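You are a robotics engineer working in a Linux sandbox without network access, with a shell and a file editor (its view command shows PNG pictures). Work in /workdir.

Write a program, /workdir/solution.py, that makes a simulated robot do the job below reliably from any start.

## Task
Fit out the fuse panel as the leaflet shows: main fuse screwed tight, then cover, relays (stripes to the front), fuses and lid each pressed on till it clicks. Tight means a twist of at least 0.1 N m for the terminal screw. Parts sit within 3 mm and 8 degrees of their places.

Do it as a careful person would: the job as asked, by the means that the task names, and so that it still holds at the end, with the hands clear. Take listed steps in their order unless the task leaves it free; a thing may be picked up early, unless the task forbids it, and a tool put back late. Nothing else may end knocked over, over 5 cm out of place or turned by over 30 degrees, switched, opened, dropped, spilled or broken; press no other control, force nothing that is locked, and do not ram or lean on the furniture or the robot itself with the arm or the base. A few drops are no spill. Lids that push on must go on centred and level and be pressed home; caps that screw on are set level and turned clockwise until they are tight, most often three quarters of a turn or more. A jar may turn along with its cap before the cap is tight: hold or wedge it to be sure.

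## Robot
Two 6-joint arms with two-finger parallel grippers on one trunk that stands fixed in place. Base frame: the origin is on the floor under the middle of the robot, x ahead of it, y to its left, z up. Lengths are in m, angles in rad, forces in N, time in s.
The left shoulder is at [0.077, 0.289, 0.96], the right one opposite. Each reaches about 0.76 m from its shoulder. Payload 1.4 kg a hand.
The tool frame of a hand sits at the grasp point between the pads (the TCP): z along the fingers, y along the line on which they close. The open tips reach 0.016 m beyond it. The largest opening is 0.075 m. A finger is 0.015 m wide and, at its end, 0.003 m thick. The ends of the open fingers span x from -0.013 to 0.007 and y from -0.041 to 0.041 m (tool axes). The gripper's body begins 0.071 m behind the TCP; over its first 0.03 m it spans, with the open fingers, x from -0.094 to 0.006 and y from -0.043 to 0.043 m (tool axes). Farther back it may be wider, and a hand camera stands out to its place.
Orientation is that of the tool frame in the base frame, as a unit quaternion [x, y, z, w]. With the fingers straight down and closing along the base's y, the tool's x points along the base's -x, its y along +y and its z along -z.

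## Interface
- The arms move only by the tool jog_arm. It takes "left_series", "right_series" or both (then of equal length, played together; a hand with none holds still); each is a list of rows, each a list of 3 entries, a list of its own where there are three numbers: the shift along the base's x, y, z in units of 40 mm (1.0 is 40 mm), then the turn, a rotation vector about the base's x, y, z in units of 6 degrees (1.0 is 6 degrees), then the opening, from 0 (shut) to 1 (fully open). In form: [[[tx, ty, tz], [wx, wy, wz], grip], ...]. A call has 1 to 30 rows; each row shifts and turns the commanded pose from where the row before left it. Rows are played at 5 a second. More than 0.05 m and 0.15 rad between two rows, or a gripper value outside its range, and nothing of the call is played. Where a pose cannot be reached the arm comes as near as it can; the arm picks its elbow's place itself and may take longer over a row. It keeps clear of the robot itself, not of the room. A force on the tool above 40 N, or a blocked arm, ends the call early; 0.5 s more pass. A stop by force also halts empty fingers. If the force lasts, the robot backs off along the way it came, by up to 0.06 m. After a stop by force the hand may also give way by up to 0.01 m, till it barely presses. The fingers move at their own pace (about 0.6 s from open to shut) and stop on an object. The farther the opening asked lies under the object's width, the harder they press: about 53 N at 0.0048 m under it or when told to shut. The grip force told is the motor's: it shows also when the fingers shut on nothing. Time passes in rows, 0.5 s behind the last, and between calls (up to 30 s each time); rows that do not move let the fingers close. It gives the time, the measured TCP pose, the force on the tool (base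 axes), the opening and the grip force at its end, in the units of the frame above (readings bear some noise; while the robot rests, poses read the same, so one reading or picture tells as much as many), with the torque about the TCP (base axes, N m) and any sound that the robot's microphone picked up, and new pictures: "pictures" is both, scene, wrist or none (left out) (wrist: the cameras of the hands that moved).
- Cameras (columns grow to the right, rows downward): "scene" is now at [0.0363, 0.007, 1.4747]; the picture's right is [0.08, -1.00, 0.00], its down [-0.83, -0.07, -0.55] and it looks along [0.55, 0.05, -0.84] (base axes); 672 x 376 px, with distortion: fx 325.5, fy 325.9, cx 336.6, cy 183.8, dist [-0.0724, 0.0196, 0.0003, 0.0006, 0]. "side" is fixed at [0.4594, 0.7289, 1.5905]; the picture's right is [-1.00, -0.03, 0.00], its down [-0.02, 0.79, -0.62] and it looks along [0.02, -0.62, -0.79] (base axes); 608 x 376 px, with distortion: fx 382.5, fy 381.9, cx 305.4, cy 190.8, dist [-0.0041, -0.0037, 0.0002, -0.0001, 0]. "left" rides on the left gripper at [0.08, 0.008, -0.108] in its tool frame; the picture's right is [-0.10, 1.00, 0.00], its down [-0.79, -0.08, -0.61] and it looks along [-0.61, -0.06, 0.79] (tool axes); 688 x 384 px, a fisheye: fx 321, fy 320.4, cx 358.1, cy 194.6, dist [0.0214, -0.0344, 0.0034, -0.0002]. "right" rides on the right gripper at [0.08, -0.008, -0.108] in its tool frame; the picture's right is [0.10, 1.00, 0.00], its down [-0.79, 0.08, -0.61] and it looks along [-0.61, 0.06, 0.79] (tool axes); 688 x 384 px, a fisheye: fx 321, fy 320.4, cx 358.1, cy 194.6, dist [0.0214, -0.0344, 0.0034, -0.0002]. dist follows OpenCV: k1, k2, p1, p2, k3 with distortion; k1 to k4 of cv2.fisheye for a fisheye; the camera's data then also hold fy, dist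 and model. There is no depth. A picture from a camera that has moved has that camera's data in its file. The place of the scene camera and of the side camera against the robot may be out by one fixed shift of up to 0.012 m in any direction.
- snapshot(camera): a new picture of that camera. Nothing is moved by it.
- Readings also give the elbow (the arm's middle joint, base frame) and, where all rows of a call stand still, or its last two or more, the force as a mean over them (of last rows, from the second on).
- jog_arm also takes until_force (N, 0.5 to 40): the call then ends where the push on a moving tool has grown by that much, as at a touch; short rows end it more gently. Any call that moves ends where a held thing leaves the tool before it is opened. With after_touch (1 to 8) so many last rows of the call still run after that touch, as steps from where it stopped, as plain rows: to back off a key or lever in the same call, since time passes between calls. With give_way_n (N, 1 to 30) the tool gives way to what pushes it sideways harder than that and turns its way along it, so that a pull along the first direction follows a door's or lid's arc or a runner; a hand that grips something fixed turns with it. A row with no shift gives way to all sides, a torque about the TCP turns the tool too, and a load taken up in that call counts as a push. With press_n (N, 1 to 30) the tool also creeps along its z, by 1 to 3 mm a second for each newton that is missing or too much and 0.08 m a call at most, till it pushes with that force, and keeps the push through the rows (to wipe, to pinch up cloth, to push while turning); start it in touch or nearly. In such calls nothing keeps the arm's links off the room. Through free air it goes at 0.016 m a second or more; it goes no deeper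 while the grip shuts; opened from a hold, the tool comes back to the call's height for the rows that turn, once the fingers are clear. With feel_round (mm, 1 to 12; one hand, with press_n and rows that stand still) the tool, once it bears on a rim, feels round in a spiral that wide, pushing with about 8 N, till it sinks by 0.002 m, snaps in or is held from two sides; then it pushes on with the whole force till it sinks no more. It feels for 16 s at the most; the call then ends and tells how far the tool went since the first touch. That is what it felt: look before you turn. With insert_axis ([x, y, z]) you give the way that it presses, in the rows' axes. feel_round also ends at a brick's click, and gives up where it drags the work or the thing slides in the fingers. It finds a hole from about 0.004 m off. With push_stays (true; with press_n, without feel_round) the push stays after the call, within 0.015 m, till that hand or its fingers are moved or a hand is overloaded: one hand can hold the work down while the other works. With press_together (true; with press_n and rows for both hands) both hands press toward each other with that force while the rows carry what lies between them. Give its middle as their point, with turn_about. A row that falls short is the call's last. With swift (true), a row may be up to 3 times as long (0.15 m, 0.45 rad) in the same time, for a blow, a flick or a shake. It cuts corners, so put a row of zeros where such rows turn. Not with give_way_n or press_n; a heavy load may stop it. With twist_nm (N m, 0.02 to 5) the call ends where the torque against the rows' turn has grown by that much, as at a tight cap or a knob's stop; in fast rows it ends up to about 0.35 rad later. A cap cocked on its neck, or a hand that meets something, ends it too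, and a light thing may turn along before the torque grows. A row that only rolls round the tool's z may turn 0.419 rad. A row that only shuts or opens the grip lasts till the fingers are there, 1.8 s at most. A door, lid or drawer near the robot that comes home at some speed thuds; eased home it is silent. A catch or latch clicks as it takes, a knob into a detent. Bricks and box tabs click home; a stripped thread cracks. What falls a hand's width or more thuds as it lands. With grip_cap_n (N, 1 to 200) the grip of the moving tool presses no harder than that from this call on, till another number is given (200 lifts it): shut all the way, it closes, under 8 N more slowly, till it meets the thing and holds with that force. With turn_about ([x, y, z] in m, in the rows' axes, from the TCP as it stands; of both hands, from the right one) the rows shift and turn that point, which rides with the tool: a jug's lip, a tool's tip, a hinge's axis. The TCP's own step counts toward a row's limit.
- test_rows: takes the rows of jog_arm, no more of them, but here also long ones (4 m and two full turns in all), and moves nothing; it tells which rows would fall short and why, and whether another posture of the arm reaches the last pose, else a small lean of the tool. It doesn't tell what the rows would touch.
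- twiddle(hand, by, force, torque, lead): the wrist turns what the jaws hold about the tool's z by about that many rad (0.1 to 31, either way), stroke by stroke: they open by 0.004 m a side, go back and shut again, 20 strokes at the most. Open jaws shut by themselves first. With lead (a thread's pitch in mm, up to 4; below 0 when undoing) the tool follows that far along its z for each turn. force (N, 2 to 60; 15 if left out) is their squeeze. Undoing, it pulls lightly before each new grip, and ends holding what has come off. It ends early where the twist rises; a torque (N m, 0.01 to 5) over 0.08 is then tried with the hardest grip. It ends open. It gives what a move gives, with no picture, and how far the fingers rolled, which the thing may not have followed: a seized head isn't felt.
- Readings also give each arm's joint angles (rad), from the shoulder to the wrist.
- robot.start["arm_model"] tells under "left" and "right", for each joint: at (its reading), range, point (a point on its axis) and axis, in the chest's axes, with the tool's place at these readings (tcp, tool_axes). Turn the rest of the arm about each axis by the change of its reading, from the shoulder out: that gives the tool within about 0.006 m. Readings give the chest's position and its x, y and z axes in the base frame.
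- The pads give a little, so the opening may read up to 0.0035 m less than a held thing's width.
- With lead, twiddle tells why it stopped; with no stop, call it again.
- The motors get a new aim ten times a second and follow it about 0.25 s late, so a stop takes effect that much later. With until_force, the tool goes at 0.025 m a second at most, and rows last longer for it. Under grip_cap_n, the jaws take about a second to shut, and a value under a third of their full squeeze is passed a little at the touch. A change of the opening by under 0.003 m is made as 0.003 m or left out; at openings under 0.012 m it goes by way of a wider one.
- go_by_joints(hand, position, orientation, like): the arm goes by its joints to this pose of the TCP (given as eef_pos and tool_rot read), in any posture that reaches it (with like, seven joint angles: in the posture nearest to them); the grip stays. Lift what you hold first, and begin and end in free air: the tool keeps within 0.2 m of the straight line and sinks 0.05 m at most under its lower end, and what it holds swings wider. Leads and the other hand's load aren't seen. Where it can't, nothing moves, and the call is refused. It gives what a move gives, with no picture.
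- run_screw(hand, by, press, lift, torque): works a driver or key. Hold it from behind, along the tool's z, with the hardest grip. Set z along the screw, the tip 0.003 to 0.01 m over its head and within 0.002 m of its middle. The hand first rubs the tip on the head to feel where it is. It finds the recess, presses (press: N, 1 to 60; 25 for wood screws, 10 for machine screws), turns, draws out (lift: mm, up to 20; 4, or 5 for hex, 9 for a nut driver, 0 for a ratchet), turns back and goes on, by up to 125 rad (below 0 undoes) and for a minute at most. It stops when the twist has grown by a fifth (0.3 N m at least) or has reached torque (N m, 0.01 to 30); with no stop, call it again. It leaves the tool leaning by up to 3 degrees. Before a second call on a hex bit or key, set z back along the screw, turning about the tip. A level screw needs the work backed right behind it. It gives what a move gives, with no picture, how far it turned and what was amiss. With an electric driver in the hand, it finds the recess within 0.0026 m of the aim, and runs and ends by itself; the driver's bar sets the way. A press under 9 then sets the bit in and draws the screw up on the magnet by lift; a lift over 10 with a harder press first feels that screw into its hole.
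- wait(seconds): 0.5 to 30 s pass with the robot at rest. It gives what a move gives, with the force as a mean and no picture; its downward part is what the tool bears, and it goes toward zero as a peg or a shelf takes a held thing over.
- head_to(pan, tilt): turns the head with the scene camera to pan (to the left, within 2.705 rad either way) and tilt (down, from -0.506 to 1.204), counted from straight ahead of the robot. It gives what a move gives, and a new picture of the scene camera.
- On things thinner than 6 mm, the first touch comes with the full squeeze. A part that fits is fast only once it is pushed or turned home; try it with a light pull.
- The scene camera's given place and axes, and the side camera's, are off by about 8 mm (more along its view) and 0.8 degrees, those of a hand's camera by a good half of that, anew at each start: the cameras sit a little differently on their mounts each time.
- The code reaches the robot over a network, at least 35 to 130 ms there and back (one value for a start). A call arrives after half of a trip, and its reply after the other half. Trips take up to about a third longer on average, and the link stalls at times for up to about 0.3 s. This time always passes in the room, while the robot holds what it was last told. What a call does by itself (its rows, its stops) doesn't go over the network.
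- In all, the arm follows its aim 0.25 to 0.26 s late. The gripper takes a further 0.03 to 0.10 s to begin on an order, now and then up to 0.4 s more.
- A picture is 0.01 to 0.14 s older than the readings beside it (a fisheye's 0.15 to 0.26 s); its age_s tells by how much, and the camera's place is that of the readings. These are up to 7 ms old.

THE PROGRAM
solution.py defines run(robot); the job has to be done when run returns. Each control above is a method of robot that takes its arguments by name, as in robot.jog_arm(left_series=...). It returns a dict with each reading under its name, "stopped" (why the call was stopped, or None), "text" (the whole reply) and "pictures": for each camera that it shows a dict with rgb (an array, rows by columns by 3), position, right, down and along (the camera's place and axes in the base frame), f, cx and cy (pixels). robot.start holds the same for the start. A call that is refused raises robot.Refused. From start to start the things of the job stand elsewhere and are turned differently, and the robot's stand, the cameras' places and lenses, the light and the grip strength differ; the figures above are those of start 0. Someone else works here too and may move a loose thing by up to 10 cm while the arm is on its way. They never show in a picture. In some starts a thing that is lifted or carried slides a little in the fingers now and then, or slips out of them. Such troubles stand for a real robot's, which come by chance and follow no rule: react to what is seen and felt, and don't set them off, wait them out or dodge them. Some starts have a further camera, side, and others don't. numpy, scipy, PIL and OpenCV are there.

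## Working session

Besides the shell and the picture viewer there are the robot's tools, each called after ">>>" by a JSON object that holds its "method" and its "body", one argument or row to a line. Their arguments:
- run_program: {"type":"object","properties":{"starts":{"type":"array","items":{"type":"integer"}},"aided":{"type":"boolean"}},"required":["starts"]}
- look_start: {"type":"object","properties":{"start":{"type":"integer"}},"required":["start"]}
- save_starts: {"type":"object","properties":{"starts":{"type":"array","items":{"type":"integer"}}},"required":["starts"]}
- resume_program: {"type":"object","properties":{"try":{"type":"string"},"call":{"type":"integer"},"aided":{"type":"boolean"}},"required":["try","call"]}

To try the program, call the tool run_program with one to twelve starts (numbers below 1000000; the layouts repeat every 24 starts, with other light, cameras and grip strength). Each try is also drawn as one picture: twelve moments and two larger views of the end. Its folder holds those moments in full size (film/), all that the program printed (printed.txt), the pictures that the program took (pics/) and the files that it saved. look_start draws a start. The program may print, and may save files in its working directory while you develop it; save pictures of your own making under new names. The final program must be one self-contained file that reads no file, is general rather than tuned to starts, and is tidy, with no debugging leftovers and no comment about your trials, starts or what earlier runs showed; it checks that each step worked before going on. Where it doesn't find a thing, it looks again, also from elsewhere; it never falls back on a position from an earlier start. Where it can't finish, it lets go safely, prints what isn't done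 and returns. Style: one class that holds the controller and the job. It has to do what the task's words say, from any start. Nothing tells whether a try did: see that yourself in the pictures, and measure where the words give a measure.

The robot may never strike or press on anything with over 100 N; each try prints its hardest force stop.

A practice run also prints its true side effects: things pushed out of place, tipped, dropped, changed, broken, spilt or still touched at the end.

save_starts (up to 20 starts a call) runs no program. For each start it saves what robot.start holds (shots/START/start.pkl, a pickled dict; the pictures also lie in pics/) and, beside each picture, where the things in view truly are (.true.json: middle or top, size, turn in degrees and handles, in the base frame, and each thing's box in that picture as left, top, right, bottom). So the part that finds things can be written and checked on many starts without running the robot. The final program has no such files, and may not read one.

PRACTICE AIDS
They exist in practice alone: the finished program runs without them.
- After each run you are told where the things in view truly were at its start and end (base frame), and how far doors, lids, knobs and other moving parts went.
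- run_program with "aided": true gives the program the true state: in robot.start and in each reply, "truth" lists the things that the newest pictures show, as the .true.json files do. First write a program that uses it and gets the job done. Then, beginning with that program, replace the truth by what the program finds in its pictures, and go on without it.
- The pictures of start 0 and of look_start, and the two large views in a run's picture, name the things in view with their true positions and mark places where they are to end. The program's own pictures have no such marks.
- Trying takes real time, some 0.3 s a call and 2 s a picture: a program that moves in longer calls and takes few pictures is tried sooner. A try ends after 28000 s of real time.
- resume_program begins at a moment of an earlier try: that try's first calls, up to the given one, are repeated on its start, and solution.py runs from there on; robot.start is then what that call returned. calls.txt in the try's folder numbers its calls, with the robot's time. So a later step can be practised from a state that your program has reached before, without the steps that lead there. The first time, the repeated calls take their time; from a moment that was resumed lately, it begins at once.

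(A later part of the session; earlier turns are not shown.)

>>> {"method": "run_program", "body": {
  "starts": [88,89,90,91]
}}

```text
start 88: the program ran to its end; ended at 878 s after 388 calls; force stops 0; side effects: none; picture: runs/073_start88/film.png
truly, at the start (base frame, m): main fuse middle [0.581, -0.187, 0.763], turned -81.0 degrees; green fuse middle [0.44, 0.332, 0.771], turned -91.0 degrees; yellow fuse middle [0.393, 0.369, 0.771], turned -91.0 degrees; red fuse middle [0.391, 0.261, 0.771], turned -91.0 degrees; orange fuse middle [0.439, 0.296, 0.771], turned -91.0 degrees; blue fuse middle [0.392, 0.333, 0.771], turned -91.0 degrees; orange fuse middle [0.441, 0.368, 0.771], turned -91.0 degrees; yellow fuse middle [0.439, 0.26, 0.771], turned -91.0 degrees; green fuse middle [0.391, 0.297, 0.771], turned -91.0 degrees; blue relay middle [0.372, -0.259, 0.773], turned -172.0 degrees; white relay middle [0.312, -0.206, 0.773], turned -82.0 degrees; white relay middle [0.363, -0.199, 0.773], turned -82.0 degrees; brown relay middle [0.32, -0.266, 0.773], turned 8.0 degrees; terminal cover middle [0.571, -0.374, 0.755], turned 52.0 degrees; fuse panel lid middle [0.555, 0.327, 0.772], turned -95.0 degrees; relay holder middle [0.342, -0.232, 0.753], turned -82.0 degrees
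truly, at the end (base frame, m): main fuse middle [0.465, -0.103, 0.787], turned -90.0 degrees; green fuse middle [0.489, 0.122, 0.775], turned -90.0 degrees; yellow fuse middle [0.441, 0.06, 0.775], turned -90.0 degrees; red fuse middle [0.489, 0.06, 0.775], turned -90.0 degrees; orange fuse middle [0.441, 0.091, 0.775], turned -90.0 degrees; blue fuse middle [0.441, 0.122, 0.775], turned -90.0 degrees; orange fuse middle [0.489, 0.029, 0.775], turned -90.0 degrees; yellow fuse middle [0.489, 0.091, 0.775], turned -90.0 degrees; green fuse middle [0.441, 0.029, 0.775], turned -90.0 degrees; blue relay middle [0.489, -0.014, 0.778], turned -90.0 degrees; white relay middle [0.441, -0.014, 0.778], turned -90.0 degrees; white relay middle [0.489, -0.06, 0.778], turned -90.0 degrees; brown relay middle [0.441, -0.06, 0.778], turned -90.0 degrees; terminal cover middle [0.465, -0.103, 0.785], turned 90.0 degrees; fuse panel lid middle [0.465, 0.01, 0.794], turned -90.0 degrees; stubby screwdriver middle [0.398, -0.404, 0.794], turned -113.0 degrees
The fuse panel is fitted out.

start 89: the program ran to its end; ended at 910 s after 411 calls; force stops 0; side effects: none; picture: runs/073_start89/film.png
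truly, at the start (base frame, m): main fuse middle [0.581, -0.169, 0.763], turned -63.0 degrees; green fuse middle [0.476, 0.33, 0.771], turned -105.0 degrees; yellow fuse middle [0.439, 0.378, 0.771], turned -105.0 degrees; red fuse middle [0.411, 0.274, 0.771], turned -105.0 degrees; orange fuse middle [0.466, 0.295, 0.771], turned -105.0 degrees; blue fuse middle [0.43, 0.343, 0.771], turned -105.0 degrees; orange fuse middle [0.486, 0.365, 0.771], turned -105.0 degrees; yellow fuse middle [0.457, 0.261, 0.771], turned -105.0 degrees; green fuse middle [0.42, 0.308, 0.771], turned -105.0 degrees; blue relay middle [0.425, -0.225, 0.773], turned 180.0 degrees; white relay middle [0.373, -0.165, 0.773], turned -90.0 degrees; white relay middle [0.425, -0.165, 0.773], turned -90.0 degrees; brown relay middle [0.373, -0.225, 0.773], turned 0.0 degrees; terminal cover middle [0.597, -0.388, 0.755], turned -91.0 degrees; fuse panel lid middle [0.675, 0.339, 0.772], turned -74.0 degrees; relay holder middle [0.399, -0.195, 0.753], turned -90.0 degrees
truly, at the end (base frame, m): main fuse middle [0.515, -0.103, 0.787], turned -90.0 degrees; green fuse middle [0.539, 0.122, 0.775], turned -90.0 degrees; yellow fuse middle [0.491, 0.06, 0.775], turned -90.0 degrees; red fuse middle [0.539, 0.06, 0.775], turned -90.0 degrees; orange fuse middle [0.491, 0.091, 0.775], turned -90.0 degrees; blue fuse middle [0.491, 0.122, 0.775], turned -90.0 degrees; orange fuse middle [0.539, 0.029, 0.775], turned -90.0 degrees; yellow fuse middle [0.539, 0.091, 0.775], turned -90.0 degrees; green fuse middle [0.491, 0.029, 0.775], turned -90.0 degrees; blue relay middle [0.539, -0.014, 0.778], turned -90.0 degrees; white relay middle [0.491, -0.014, 0.778], turned -90.0 degrees; white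 relay middle [0.539, -0.06, 0.778], turned -90.0 degrees; brown relay middle [0.491, -0.06, 0.778], turned -90.0 degrees; terminal cover middle [0.515, -0.103, 0.785], turned -90.0 degrees; fuse panel lid middle [0.515, 0.01, 0.794], turned -90.0 degrees; stubby screwdriver middle [0.494, -0.388, 0.794], turned -78.0 degrees
The fuse panel is fitted out.

start 90: the program ran to its end; ended at 875 s after 381 calls; force stops 0; side effects: none; picture: runs/073_start90/film.png
truly, at the start (base frame, m): main fuse middle [0.599, -0.207, 0.763], turned -115.0 degrees; green fuse middle [0.423, 0.273, 0.771], turned -105.0 degrees; yellow fuse middle [0.386, 0.321, 0.771], turned -105.0 degrees; red fuse middle [0.358, 0.216, 0.771], turned -105.0 degrees; orange fuse middle [0.414, 0.239, 0.771], turned -105.0 degrees; blue fuse middle [0.377, 0.286, 0.771], turned -105.0 degrees; orange fuse middle [0.432, 0.308, 0.771], turned -105.0 degrees; yellow fuse middle [0.404, 0.204, 0.771], turned -105.0 degrees; green fuse middle [0.367, 0.251, 0.771], turned -105.0 degrees; blue relay middle [0.439, -0.228, 0.773], turned 160.0 degrees; white relay middle [0.41, -0.154, 0.773], turned -110.0 degrees; white relay middle [0.459, -0.171, 0.773], turned -110.0 degrees; brown relay middle [0.39, -0.21, 0.773], turned -20.0 degrees; terminal cover middle [0.713, -0.286, 0.755], turned -90.0 degrees; fuse panel lid middle [0.546, 0.358, 0.772], turned -90.0 degrees; relay holder middle [0.425, -0.191, 0.753], turned -110.0 degrees
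truly, at the end (base frame, m): main fuse middle [0.515, -0.103, 0.787], turned -90.0 degrees; green fuse middle [0.539, 0.122, 0.775], turned -90.0 degrees; yellow fuse middle [0.491, 0.06, 0.775], turned -90.0 degrees; red fuse middle [0.539, 0.06, 0.775], turned -90.0 degrees; orange fuse middle [0.491, 0.091, 0.775], turned -90.0 degrees; blue fuse middle [0.491, 0.122, 0.775], turned -90.0 degrees; orange fuse middle [0.539, 0.029, 0.775], turned -90.0 degrees; yellow fuse middle [0.539, 0.091, 0.775], turned -90.0 degrees; green fuse middle [0.491, 0.029, 0.775], turned -90.0 degrees; blue relay middle [0.539, -0.014, 0.778], turned -91.0 degrees; white relay middle [0.491, -0.014, 0.778], turned -90.0 degrees; white relay middle [0.539, -0.06, 0.778], turned -90.0 degrees; brown relay middle [0.491, -0.06, 0.778], turned -90.0 degrees; terminal cover middle [0.515, -0.103, 0.785], turned -90.0 degrees; fuse panel lid middle [0.515, 0.01, 0.794], turned -90.0 degrees; stubby screwdriver middle [0.451, -0.397, 0.794], turned -130.0 degrees
The fuse panel is fitted out.

start 91: the program ran to its end; ended at 1145 s after 444 calls; force stops 0; side effects: none; picture: runs/073_start91/film.png
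truly, at the start (base frame, m): main fuse middle [0.734, -0.082, 0.763], turned -114.0 degrees; green fuse middle [0.512, 0.334, 0.771], turned -102.0 degrees; yellow fuse middle [0.473, 0.38, 0.771], turned -102.0 degrees; red fuse middle [0.45, 0.274, 0.771], turned -102.0 degrees; orange fuse middle [0.504, 0.299, 0.771], turned -102.0 degrees; blue fuse middle [0.465, 0.344, 0.771], turned -102.0 degrees; orange fuse middle [0.519, 0.37, 0.771], turned -102.0 degrees; yellow fuse middle [0.497, 0.264, 0.771], turned -102.0 degrees; green fuse middle [0.458, 0.309, 0.771], turned -102.0 degrees; blue relay middle [0.502, -0.254, 0.773], turned 165.0 degrees; white relay middle [0.467, -0.182, 0.773], turned -105.0 degrees; white relay middle [0.517, -0.196, 0.773], turned -105.0 degrees; brown relay middle [0.451, -0.24, 0.773], turned -15.0 degrees; terminal cover middle [0.732, -0.31, 0.755], turned -106.0 degrees; fuse panel lid middle [0.676, 0.394, 0.772], turned -110.0 degrees; relay holder middle [0.484, -0.218, 0.753], turned -105.0 degrees
truly, at the end (base frame, m): main fuse middle [0.615, -0.053, 0.787], turned -90.0 degrees; green fuse middle [0.639, 0.172, 0.775], turned -90.0 degrees; yellow fuse middle [0.591, 0.11, 0.775], turned -90.0 degrees; red fuse middle [0.639, 0.11, 0.775], turned -90.0 degrees; orange fuse middle [0.591, 0.141, 0.775], turned -90.0 degrees; blue fuse middle [0.591, 0.172, 0.775], turned -90.0 degrees; orange fuse middle [0.639, 0.079, 0.775], turned -90.0 degrees; yellow fuse middle [0.639, 0.141, 0.775], turned -90.0 degrees; green fuse middle [0.591, 0.079, 0.775], turned -90.0 degrees; blue relay middle [0.639, 0.036, 0.778], turned -90.0 degrees; white relay middle [0.591, 0.036, 0.778], turned -90.0 degrees;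 white relay middle [0.639, -0.01, 0.778], turned -90.0 degrees; brown relay middle [0.591, -0.01, 0.778], turned -90.0 degrees; terminal cover middle [0.615, -0.053, 0.785], turned -91.0 degrees; fuse panel lid middle [0.615, 0.06, 0.794], turned -90.0 degrees; stubby screwdriver middle [0.537, -0.361, 0.794], turned -82.0 degrees
The fuse panel is fitted out.
```

```bash
cd /workdir && cp solution.py tmp/solution_073.py && cp -r dev tmp/dev_bak_073 && for s in 88 89 90 91; do stat -c '%y' runs/073_start$s/solution.py runs/073_start$s/printed.txt | cut -c12-19 | tr '\n' ' '; echo; done
```

```text
06:12:59 06:57:05 
06:13:00 06:59:26 
06:13:00 06:55:50 
06:13:00 07:12:36 
```

View /workdir/runs/073_start91/film.png

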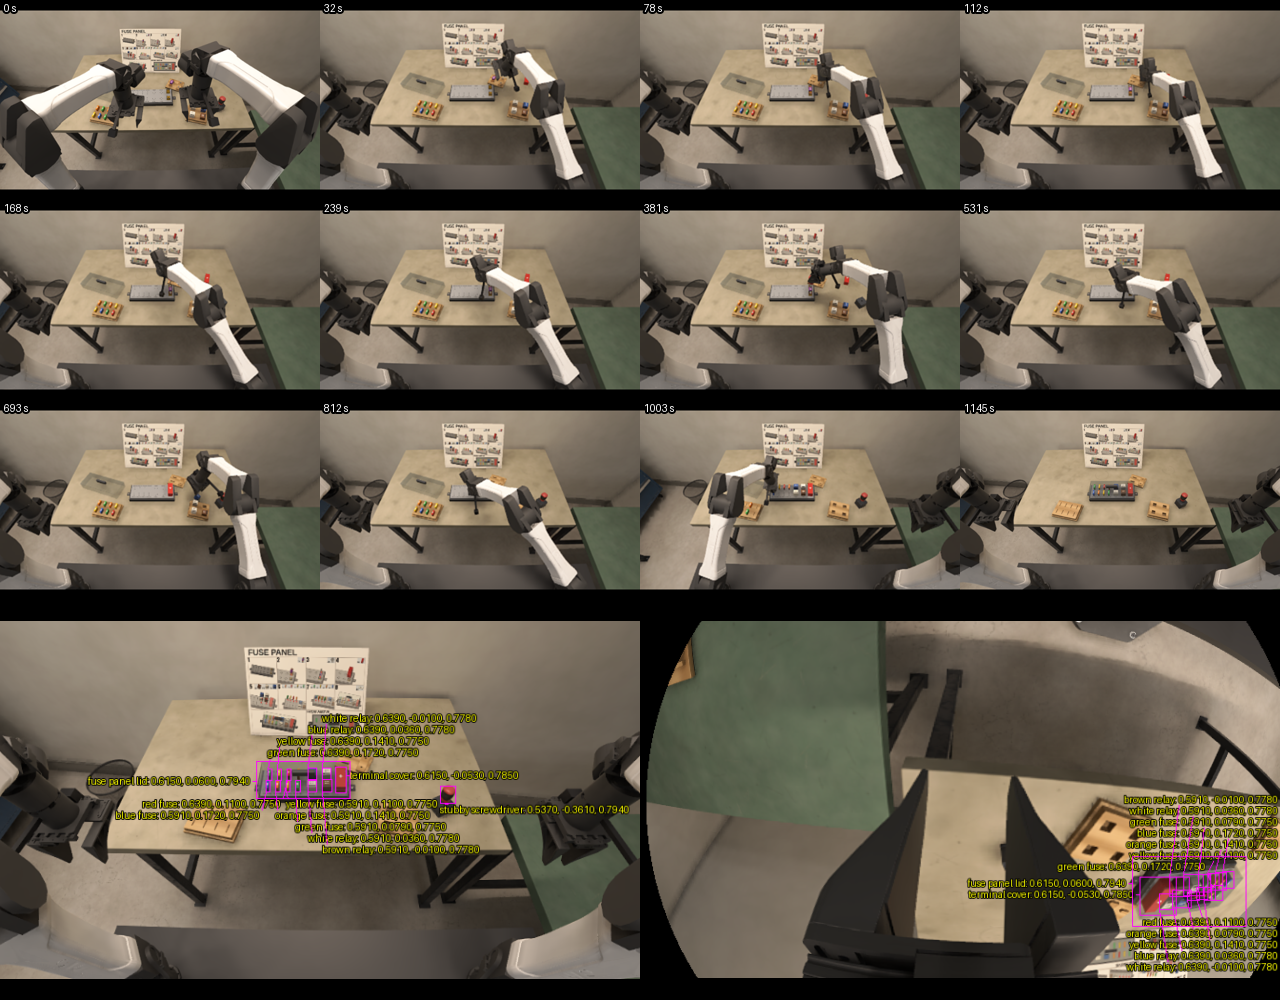

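>>> {"method": "run_program", "body": {
  "starts": [92,93,94,95]
}}

```text
start 92: the program ran to its end; ended at 1262 s after 466 calls; force stops 0; side effects: none; picture: runs/074_start92/film.png
truly, at the start (base frame, m): main fuse middle [0.627, -0.117, 0.763], turned -94.0 degrees; green fuse middle [0.469, 0.277, 0.771], turned -91.0 degrees; yellow fuse middle [0.422, 0.314, 0.771], turned -91.0 degrees; red fuse middle [0.42, 0.206, 0.771], turned -91.0 degrees; orange fuse middle [0.468, 0.241, 0.771], turned -91.0 degrees; blue fuse middle [0.421, 0.278, 0.771], turned -91.0 degrees; orange fuse middle [0.47, 0.313, 0.771], turned -91.0 degrees; yellow fuse middle [0.468, 0.205, 0.771], turned -91.0 degrees; green fuse middle [0.42, 0.242, 0.771], turned -91.0 degrees; blue relay middle [0.436, -0.239, 0.773], turned 156.0 degrees; white relay middle [0.414, -0.163, 0.773], turned -114.0 degrees; white relay middle [0.461, -0.184, 0.773], turned -114.0 degrees; brown relay middle [0.389, -0.217, 0.773], turned -24.0 degrees; terminal cover middle [0.533, -0.387, 0.755], turned -160.0 degrees; fuse panel lid middle [0.618, 0.326, 0.772], turned -99.0 degrees; relay holder middle [0.425, -0.201, 0.753], turned -114.0 degrees
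truly, at the end (base frame, m): main fuse middle [0.515, -0.103, 0.787], turned -90.0 degrees; green fuse middle [0.539, 0.122, 0.775], turned -90.0 degrees; yellow fuse middle [0.491, 0.06, 0.775], turned -90.0 degrees; red fuse middle [0.539, 0.06, 0.775], turned -90.0 degrees; orange fuse middle [0.491, 0.091, 0.775], turned -90.0 degrees; blue fuse middle [0.491, 0.122, 0.775], turned -90.0 degrees; orange fuse middle [0.539, 0.029, 0.775], turned -90.0 degrees; yellow fuse middle [0.539, 0.091, 0.775], turned -90.0 degrees; green fuse middle [0.491, 0.029, 0.775], turned -90.0 degrees; blue relay middle [0.539, -0.014, 0.778], turned -91.0 degrees; white relay middle [0.491, -0.014, 0.778], turned -90.0 degrees; white relay middle [0.539, -0.06, 0.778], turned -90.0 degrees; brown relay middle [0.491, -0.06, 0.778], turned -90.0 degrees; terminal cover middle [0.515, -0.103, 0.785], turned -90.0 degrees; fuse panel lid middle [0.515, 0.01, 0.794], turned -90.0 degrees; stubby screwdriver middle [0.418, -0.39, 0.794], turned -98.0 degrees
relay (brown): the relay 11 has left the fingers
relay (brown): the relay 11 has left the fingers
relay (brown): the relay 11 has left the fingers
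The fuse panel is fitted out.

start 93: the program ran to its end; ended at 990 s after 371 calls; force stops 11, the hardest at 52 N; side effects: none; picture: runs/074_start93/film.png
truly, at the start (base frame, m): main fuse middle [0.471, -0.193, 0.763], turned -78.0 degrees; green fuse middle [0.393, 0.253, 0.771], turned -113.0 degrees; yellow fuse middle [0.364, 0.305, 0.771], turned -113.0 degrees; red fuse middle [0.321, 0.206, 0.771], turned -113.0 degrees; orange fuse middle [0.379, 0.22, 0.771], turned -113.0 degrees; blue fuse middle [0.349, 0.272, 0.771], turned -113.0 degrees; orange fuse middle [0.408, 0.286, 0.771], turned -113.0 degrees; yellow fuse middle [0.365, 0.187, 0.771], turned -113.0 degrees; green fuse middle [0.335, 0.239, 0.771], turned -113.0 degrees; blue relay middle [0.368, -0.297, 0.773], turned -164.0 degrees; white relay middle [0.302, -0.253, 0.773], turned -74.0 degrees; white relay middle [0.352, -0.239, 0.773], turned -74.0 degrees; brown relay middle [0.318, -0.311, 0.773], turned 16.0 degrees; terminal screw middle [0.462, -0.254, 0.76], turned -78.0 degrees; terminal screw middle [0.505, -0.245, 0.76], turned -78.0 degrees; terminal cover middle [0.518, -0.351, 0.755], turned -66.0 degrees
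truly, at the end (base frame, m): main fuse middle [0.465, -0.103, 0.787], turned -90.0 degrees; green fuse middle [0.393, 0.253, 0.771], turned -113.0 degrees; yellow fuse middle [0.364, 0.305, 0.771], turned -113.0 degrees; red fuse middle [0.321, 0.206, 0.771], turned -113.0 degrees; orange fuse middle [0.379, 0.22, 0.771], turned -113.0 degrees; blue fuse middle [0.349, 0.272, 0.771], turned -113.0 degrees; orange fuse middle [0.408, 0.286, 0.771], turned -113.0 degrees; yellow fuse middle [0.365, 0.187, 0.771], turned -113.0 degrees; green fuse middle [0.335, 0.239, 0.771], turned -113.0 degrees; blue relay middle [0.566, -0.308, 0.754], turned -90.0 degrees; white relay middle [0.301, -0.24, 0.773], turned -69.0 degrees; white relay middle [0.349, -0.223, 0.773], turned -70.0 degrees; brown relay middle [0.323, -0.297, 0.773], turned 15.0 degrees; terminal screw middle [0.491, -0.103, 0.782], turned -88.0 degrees; terminal screw middle [0.44, -0.103, 0.782], turned -101.0 degrees; terminal cover middle [0.465, -0.103, 0.785], turned -90.0 degrees
relay (blue): the relay 01 does not go into its place
relay (blue): the relay 01 does not go into its place
relay (blue): the relay 01 does not go into its place
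relay (blue): the relay 01 does not go into its place
relay (blue): the relay 01 does not go into its place
relay (blue): the relay 01 does not go into its place
relay (blue): the relay 01 does not go into its place
Not done: relay (blue), relay (white), relay (white), relay (brown), fuse (green), fuse (yellow), fuse (red), fuse (orange), fuse (blue), fuse (orange), fuse (yellow), fuse (green), the lid

start 94: the program ran to its end; ended at 846 s after 388 calls; force stops 0; side effects: none; picture: runs/074_start94/film.png
truly, at the start (base frame, m): main fuse middle [0.602, -0.224, 0.763], turned -83.0 degrees; green fuse middle [0.429, 0.279, 0.771], turned -74.0 degrees; yellow fuse middle [0.373, 0.3, 0.771], turned -74.0 degrees; red fuse middle [0.403, 0.196, 0.771], turned -74.0 degrees; orange fuse middle [0.439, 0.244, 0.771], turned -74.0 degrees; blue fuse middle [0.383, 0.266, 0.771], turned -74.0 degrees; orange fuse middle [0.419, 0.313, 0.771], turned -74.0 degrees; yellow fuse middle [0.449, 0.21, 0.771], turned -74.0 degrees; green fuse middle [0.393, 0.231, 0.771], turned -74.0 degrees; blue relay middle [0.411, -0.213, 0.773], turned -168.0 degrees; white relay middle [0.348, -0.164, 0.773], turned -78.0 degrees; white relay middle [0.399, -0.154, 0.773], turned -78.0 degrees; brown relay middle [0.36, -0.223, 0.773], turned 12.0 degrees; terminal cover middle [0.509, -0.392, 0.755], turned -75.0 degrees; fuse panel lid middle [0.639, 0.33, 0.772], turned 104.0 degrees; relay holder middle [0.379, -0.189, 0.753], turned -78.0 degrees
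truly, at the end (base frame, m): main fuse middle [0.515, -0.103, 0.787], turned -91.0 degrees; green fuse middle [0.539, 0.122, 0.775], turned -90.0 degrees; yellow fuse middle [0.491, 0.06, 0.775], turned -90.0 degrees; red fuse middle [0.539, 0.06, 0.775], turned -90.0 degrees; orange fuse middle [0.491, 0.091, 0.775], turned -90.0 degrees; blue fuse middle [0.491, 0.122, 0.775], turned -90.0 degrees; orange fuse middle [0.539, 0.029, 0.775], turned -90.0 degrees; yellow fuse middle [0.539, 0.091, 0.775], turned -90.0 degrees; green fuse middle [0.491, 0.029, 0.775], turned -90.0 degrees; blue relay middle [0.539, -0.014, 0.778], turned -90.0 degrees; white relay middle [0.491, -0.014, 0.778], turned -90.0 degrees; white relay middle [0.539, -0.06, 0.778], turned -90.0 degrees; brown relay middle [0.491, -0.06, 0.778], turned -90.0 degrees; terminal cover middle [0.515, -0.103, 0.785], turned -90.0 degrees; fuse panel lid middle [0.515, 0.01, 0.794], turned 90.0 degrees; stubby screwdriver middle [0.411, -0.418, 0.794], turned -78.0 degrees
The fuse panel is fitted out.

start 95: the program ran to its end; ended at 903 s after 387 calls; force stops 0; side effects: none; picture: runs/074_start95/film.png
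truly, at the start (base frame, m): main fuse middle [0.572, -0.182, 0.763], turned -68.0 degrees; green fuse middle [0.47, 0.339, 0.771], turned -103.0 degrees; yellow fuse middle [0.432, 0.385, 0.771], turned -103.0 degrees; red fuse middle [0.407, 0.28, 0.771], turned -103.0 degrees; orange fuse middle [0.462, 0.304, 0.771], turned -103.0 degrees; blue fuse middle [0.423, 0.35, 0.771], turned -103.0 degrees; orange fuse middle [0.478, 0.375, 0.771], turned -103.0 degrees; yellow fuse middle [0.454, 0.269, 0.771], turned -103.0 degrees; green fuse middle [0.415, 0.315, 0.771], turned -103.0 degrees; blue relay middle [0.404, -0.27, 0.773], turned 153.0 degrees; white relay middle [0.384, -0.193, 0.773], turned -117.0 degrees; white relay middle [0.431, -0.216, 0.773], turned -117.0 degrees; brown relay middle [0.357, -0.246, 0.773], turned -27.0 degrees; terminal cover middle [0.686, -0.356, 0.755], turned -77.0 degrees; fuse panel lid middle [0.602, 0.326, 0.772], turned -91.0 degrees; stubby screwdriver middle [0.373, -0.369, 0.794], turned -68.0 degrees
truly, at the end (base frame, m): main fuse middle [0.515, -0.103, 0.787], turned -90.0 degrees; green fuse middle [0.539, 0.122, 0.775], turned -90.0 degrees; yellow fuse middle [0.491, 0.06, 0.775], turned -90.0 degrees; red fuse middle [0.539, 0.06, 0.775], turned -90.0 degrees; orange fuse middle [0.491, 0.091, 0.775], turned -90.0 degrees; blue fuse middle [0.491, 0.122, 0.775], turned -90.0 degrees; orange fuse middle [0.539, 0.029, 0.775], turned -90.0 degrees; yellow fuse middle [0.539, 0.091, 0.775], turned -90.0 degrees; green fuse middle [0.491, 0.029, 0.775], turned -90.0 degrees; blue relay middle [0.539, -0.014, 0.778], turned -91.0 degrees; white relay middle [0.491, -0.014, 0.778], turned -90.0 degrees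; white relay middle [0.539, -0.06, 0.778], turned -89.0 degrees; brown relay middle [0.491, -0.06, 0.778], turned -90.0 degrees; terminal cover middle [0.515, -0.103, 0.785], turned -90.0 degrees; fuse panel lid middle [0.515, 0.01, 0.794], turned -90.0 degrees; stubby screwdriver middle [0.373, -0.37, 0.794], turned -62.0 degrees
The fuse panel is fitted out.
```

```bash
cd /workdir; ls runs/074_start93/pics | grep png | awk -F_ '$1>=205' | sed 's/.png//' | tr '\n' ' '; echo; sed -n 190,290p runs/074_start93/calls.txt | cut -c1-150 | tr '\n' ';'
```

```text
214_right 215_right 216_right 218_right 222_right 223_right 224_right 228_right 229_right 230_right 238_right 239_right 240_right 244_right 245_right 246_right 248_right 249_right 250_right 251_right 252_right 254_right 255_right 256_right 257_right 258_right 259_right 260_right 264_right 265_right 266_right 267_right 268_right 269_right 270_right 271_right 272_right 273_right 275_right 276_right 278_right 279_right 280_right 281_right 282_right 286_scene 287_right 288_right 289_right 290_right 291_right 292_right 293_right 294_right 295_right 298_right 299_right 300_right 301_right 302_right 303_right 304_right 305_right 308_right 309_right 310_right 312_right 313_right 314_right 315_right 316_right 317_right 319_right 320_right 321_right 322_right 323_right 325_right 326_right 329_right 330_right 331_right 332_right 333_right 334_right 335_right 336_right 339_right 340_right 341_right 342_right 343_right 344_right 345_right 349_scene 350_right 351_right 352_right 353_right 354_right 355_right 356_right 357_right 358_right 359_right 360_right 361_right 364_right 365_right 366_right 367_right 368_right 369_right 370_right 371_right 372_right 373_right 377_scene 378_right 379_right 380_right 381_right 382_right 383_right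 384_right 385_right 386_right 387_right 389_right 390_right 391_right 392_right 394_right 395_right 396_right 397_right 400_right 401_right 402_right 403_right 404_right 405_right 406_right 407_right 408_right 411_right 412_right 413_right 414_right 415_right 416_right 417_right 420_right 
190 488.3 s jog_arm;191 489.5 s jog_arm;192 490.2 s jog_arm;193 491.4 s jog_arm;194 492.6 s jog_arm;195 495.1 s jog_arm;196 499.2 s jog_arm;197 500.5 s jog_arm;198 502.0 s jog_arm;199 503.0 s jog_arm;200 504.6 s jog_arm;201 509.2 s jog_arm;202 511.0 s jog_arm;203 513.2 s jog_arm;204 515.8 s jog_arm;205 518.3 s jog_arm;206 520.9 s jog_arm;207 523.5 s jog_arm;208 526.1 s jog_arm;209 527.0 s jog_arm;210 527.9 s jog_arm;211 530.1 s jog_arm;212 532.6 s jog_arm;213 535.1 s jog_arm;214 537.6 s jog_arm;215 540.2 s jog_arm;216 542.8 s jog_arm;217 543.7 s jog_arm;218 545.2 s jog_arm;219 549.8 s jog_arm;220 551.7 s jog_arm;221 552.9 s jog_arm;222 555.4 s jog_arm;223 557.5 s jog_arm;224 561.4 s jog_arm;225 562.9 s jog_arm;226 565.1 s jog_arm;227 567.1 s jog_arm;228 569.1 s jog_arm;229 570.0 s jog_arm;230 571.0 s jog_arm;231 573.7 s jog_arm;232 575.8 s jog_arm;233 577.8 s jog_arm;234 580.0 s jog_arm;235 582.2 s jog_arm;236 584.4 s jog_arm;237 585.3 s jog_arm;238 586.9 s jog_arm;239 590.8 s jog_arm;240 591.9 s head_to;241 596.5 s jog_arm;242 599.4 s jog_arm;243 602.4 s jog_arm;244 604.7 s jog_arm;245 608.3 s jog_arm;246 611.9 s jog_arm;247 615.6 s jog_arm;248 619.1 s jog_arm;249 622.4 s jog_arm;250 624.2 s jog_arm;251 625.2 s jog_arm;252 628.6 s jog_arm;253 631.9 s jog_arm;254 635.4 s jog_arm;255 637.5 s jog_arm;256 641.4 s jog_arm;257 645.1 s jog_arm;258 648.8 s jog_arm;259 650.6 s jog_arm;260 652.2 s jog_arm;261 653.8 s jog_arm;262 656.2 s jog_arm;263 659.4 s jog_arm;264 661.4 s jog_arm;265 664.9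 s jog_arm;266 668.8 s jog_arm;267 672.8 s jog_arm;268 676.6 s jog_arm;269 680.0 s jog_arm;270 682.0 s jog_arm;271 683.0 s jog_arm;272 686.0 s jog_arm;273 689.4 s jog_arm;274 693.0 s jog_arm;275 696.5 s jog_arm;276 699.9 s jog_arm;277 703.4 s jog_arm;278 705.7 s jog_arm;279 707.2 s jog_arm;280 708.8 s jog_arm;281 712.1 s jog_arm;282 715.1 s jog_arm;283 719.0 s jog_arm;284 722.7 s jog_arm;285 726.7 s jog_arm;286 730.6 s jog_arm;287 734.4 s jog_arm;288 736.6 s jog_arm;289 737.6 s jog_arm;290 741.0 s jog_arm;
```

View /workdir/runs/074_start93/film.png

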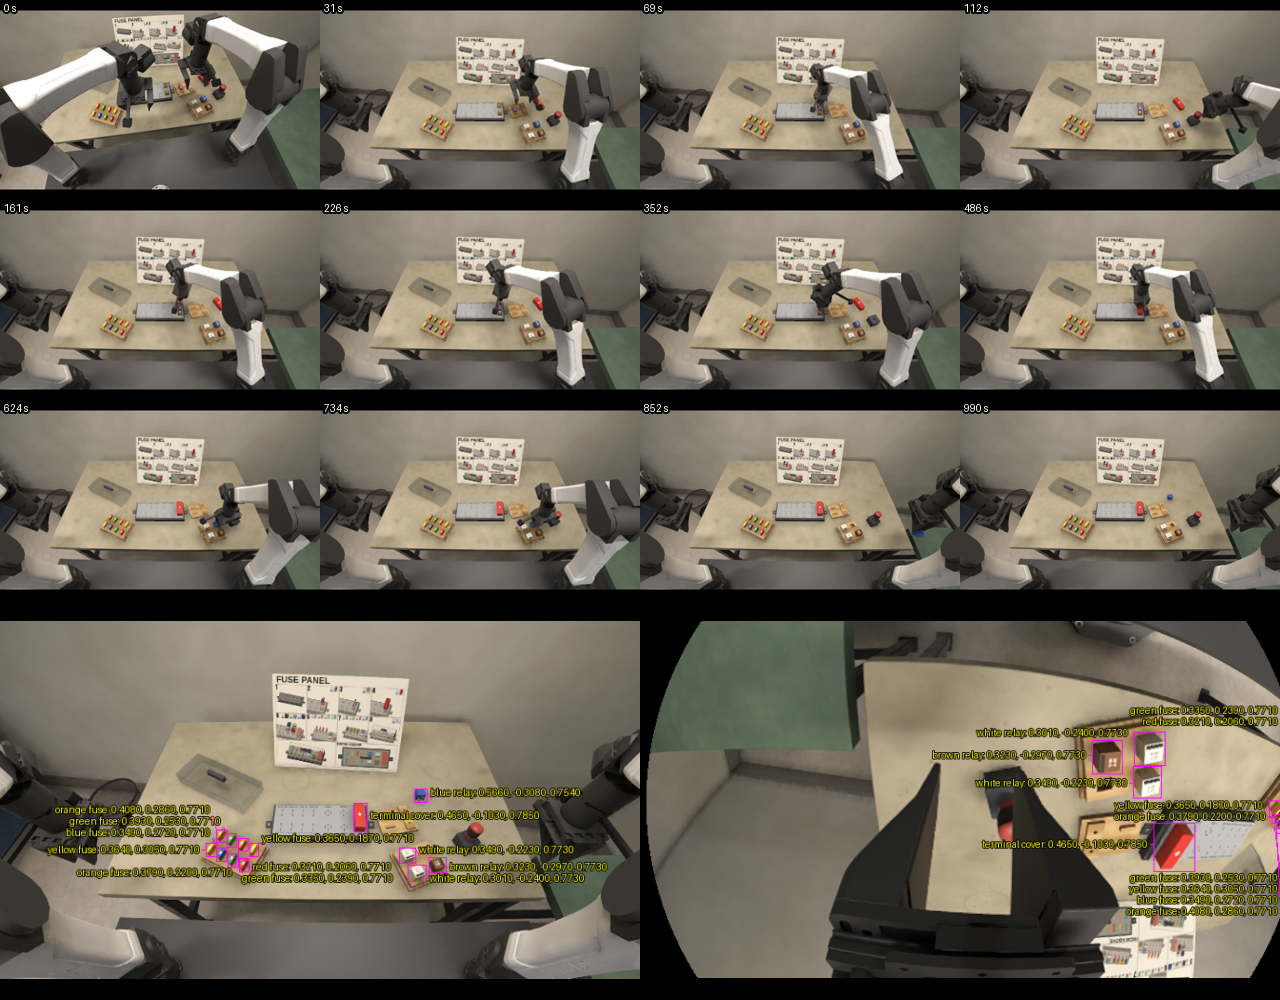

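```bash
cd /workdir && python - <<'E'
import cv2,numpy as np
ns=[238,240,244,245,246,249,252,255,260,264,266,269,278,282,290]
ims=[]
for n in ns:
    im=cv2.imread(f'/workdir/runs/074_start93/pics/{n}_right.png')[0:260,190:530]
    im=cv2.resize(im,None,fx=1.15,fy=1.15); cv2.putText(im,str(n),(5,20),0,0.7,(0,255,255),2); ims.append(im)
cv2.imwrite('/workdir/tmp/a.png',np.vstack([np.hstack(ims[i:i+5]) for i in range(0,15,5)]))
E
cmp solution.py runs/074_start93/solution.py && echo same
```

```text
same
```

View /workdir/tmp/a.png

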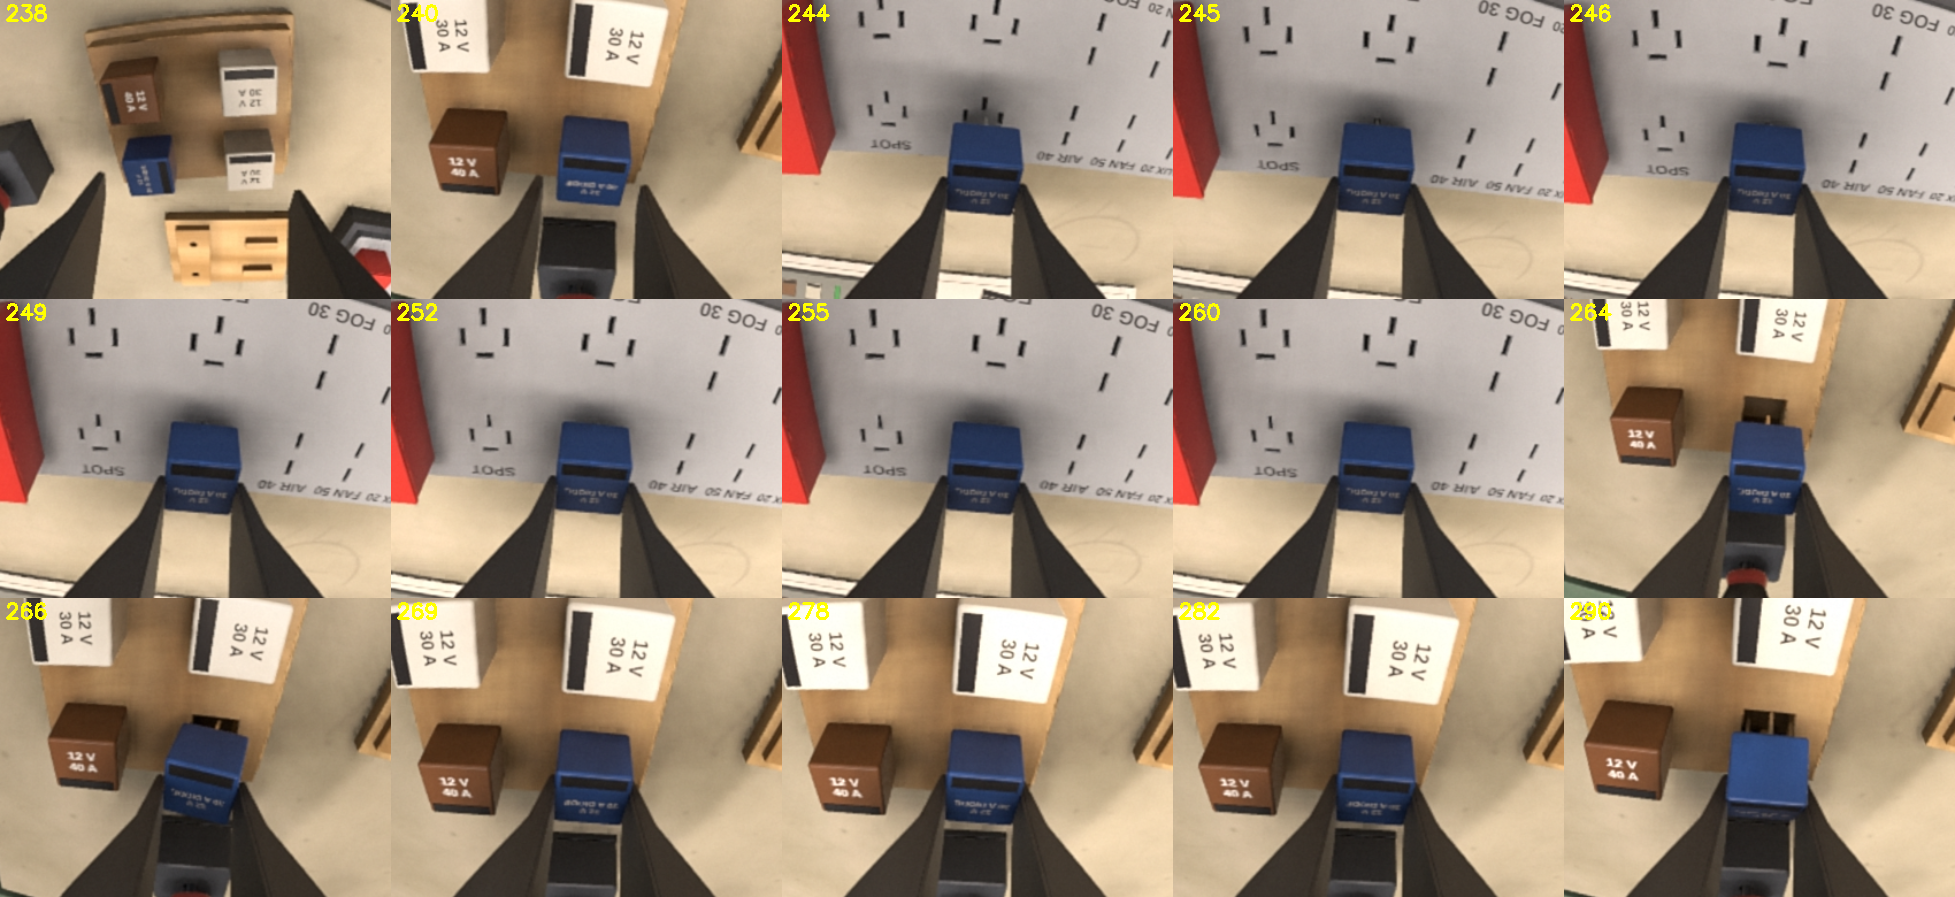

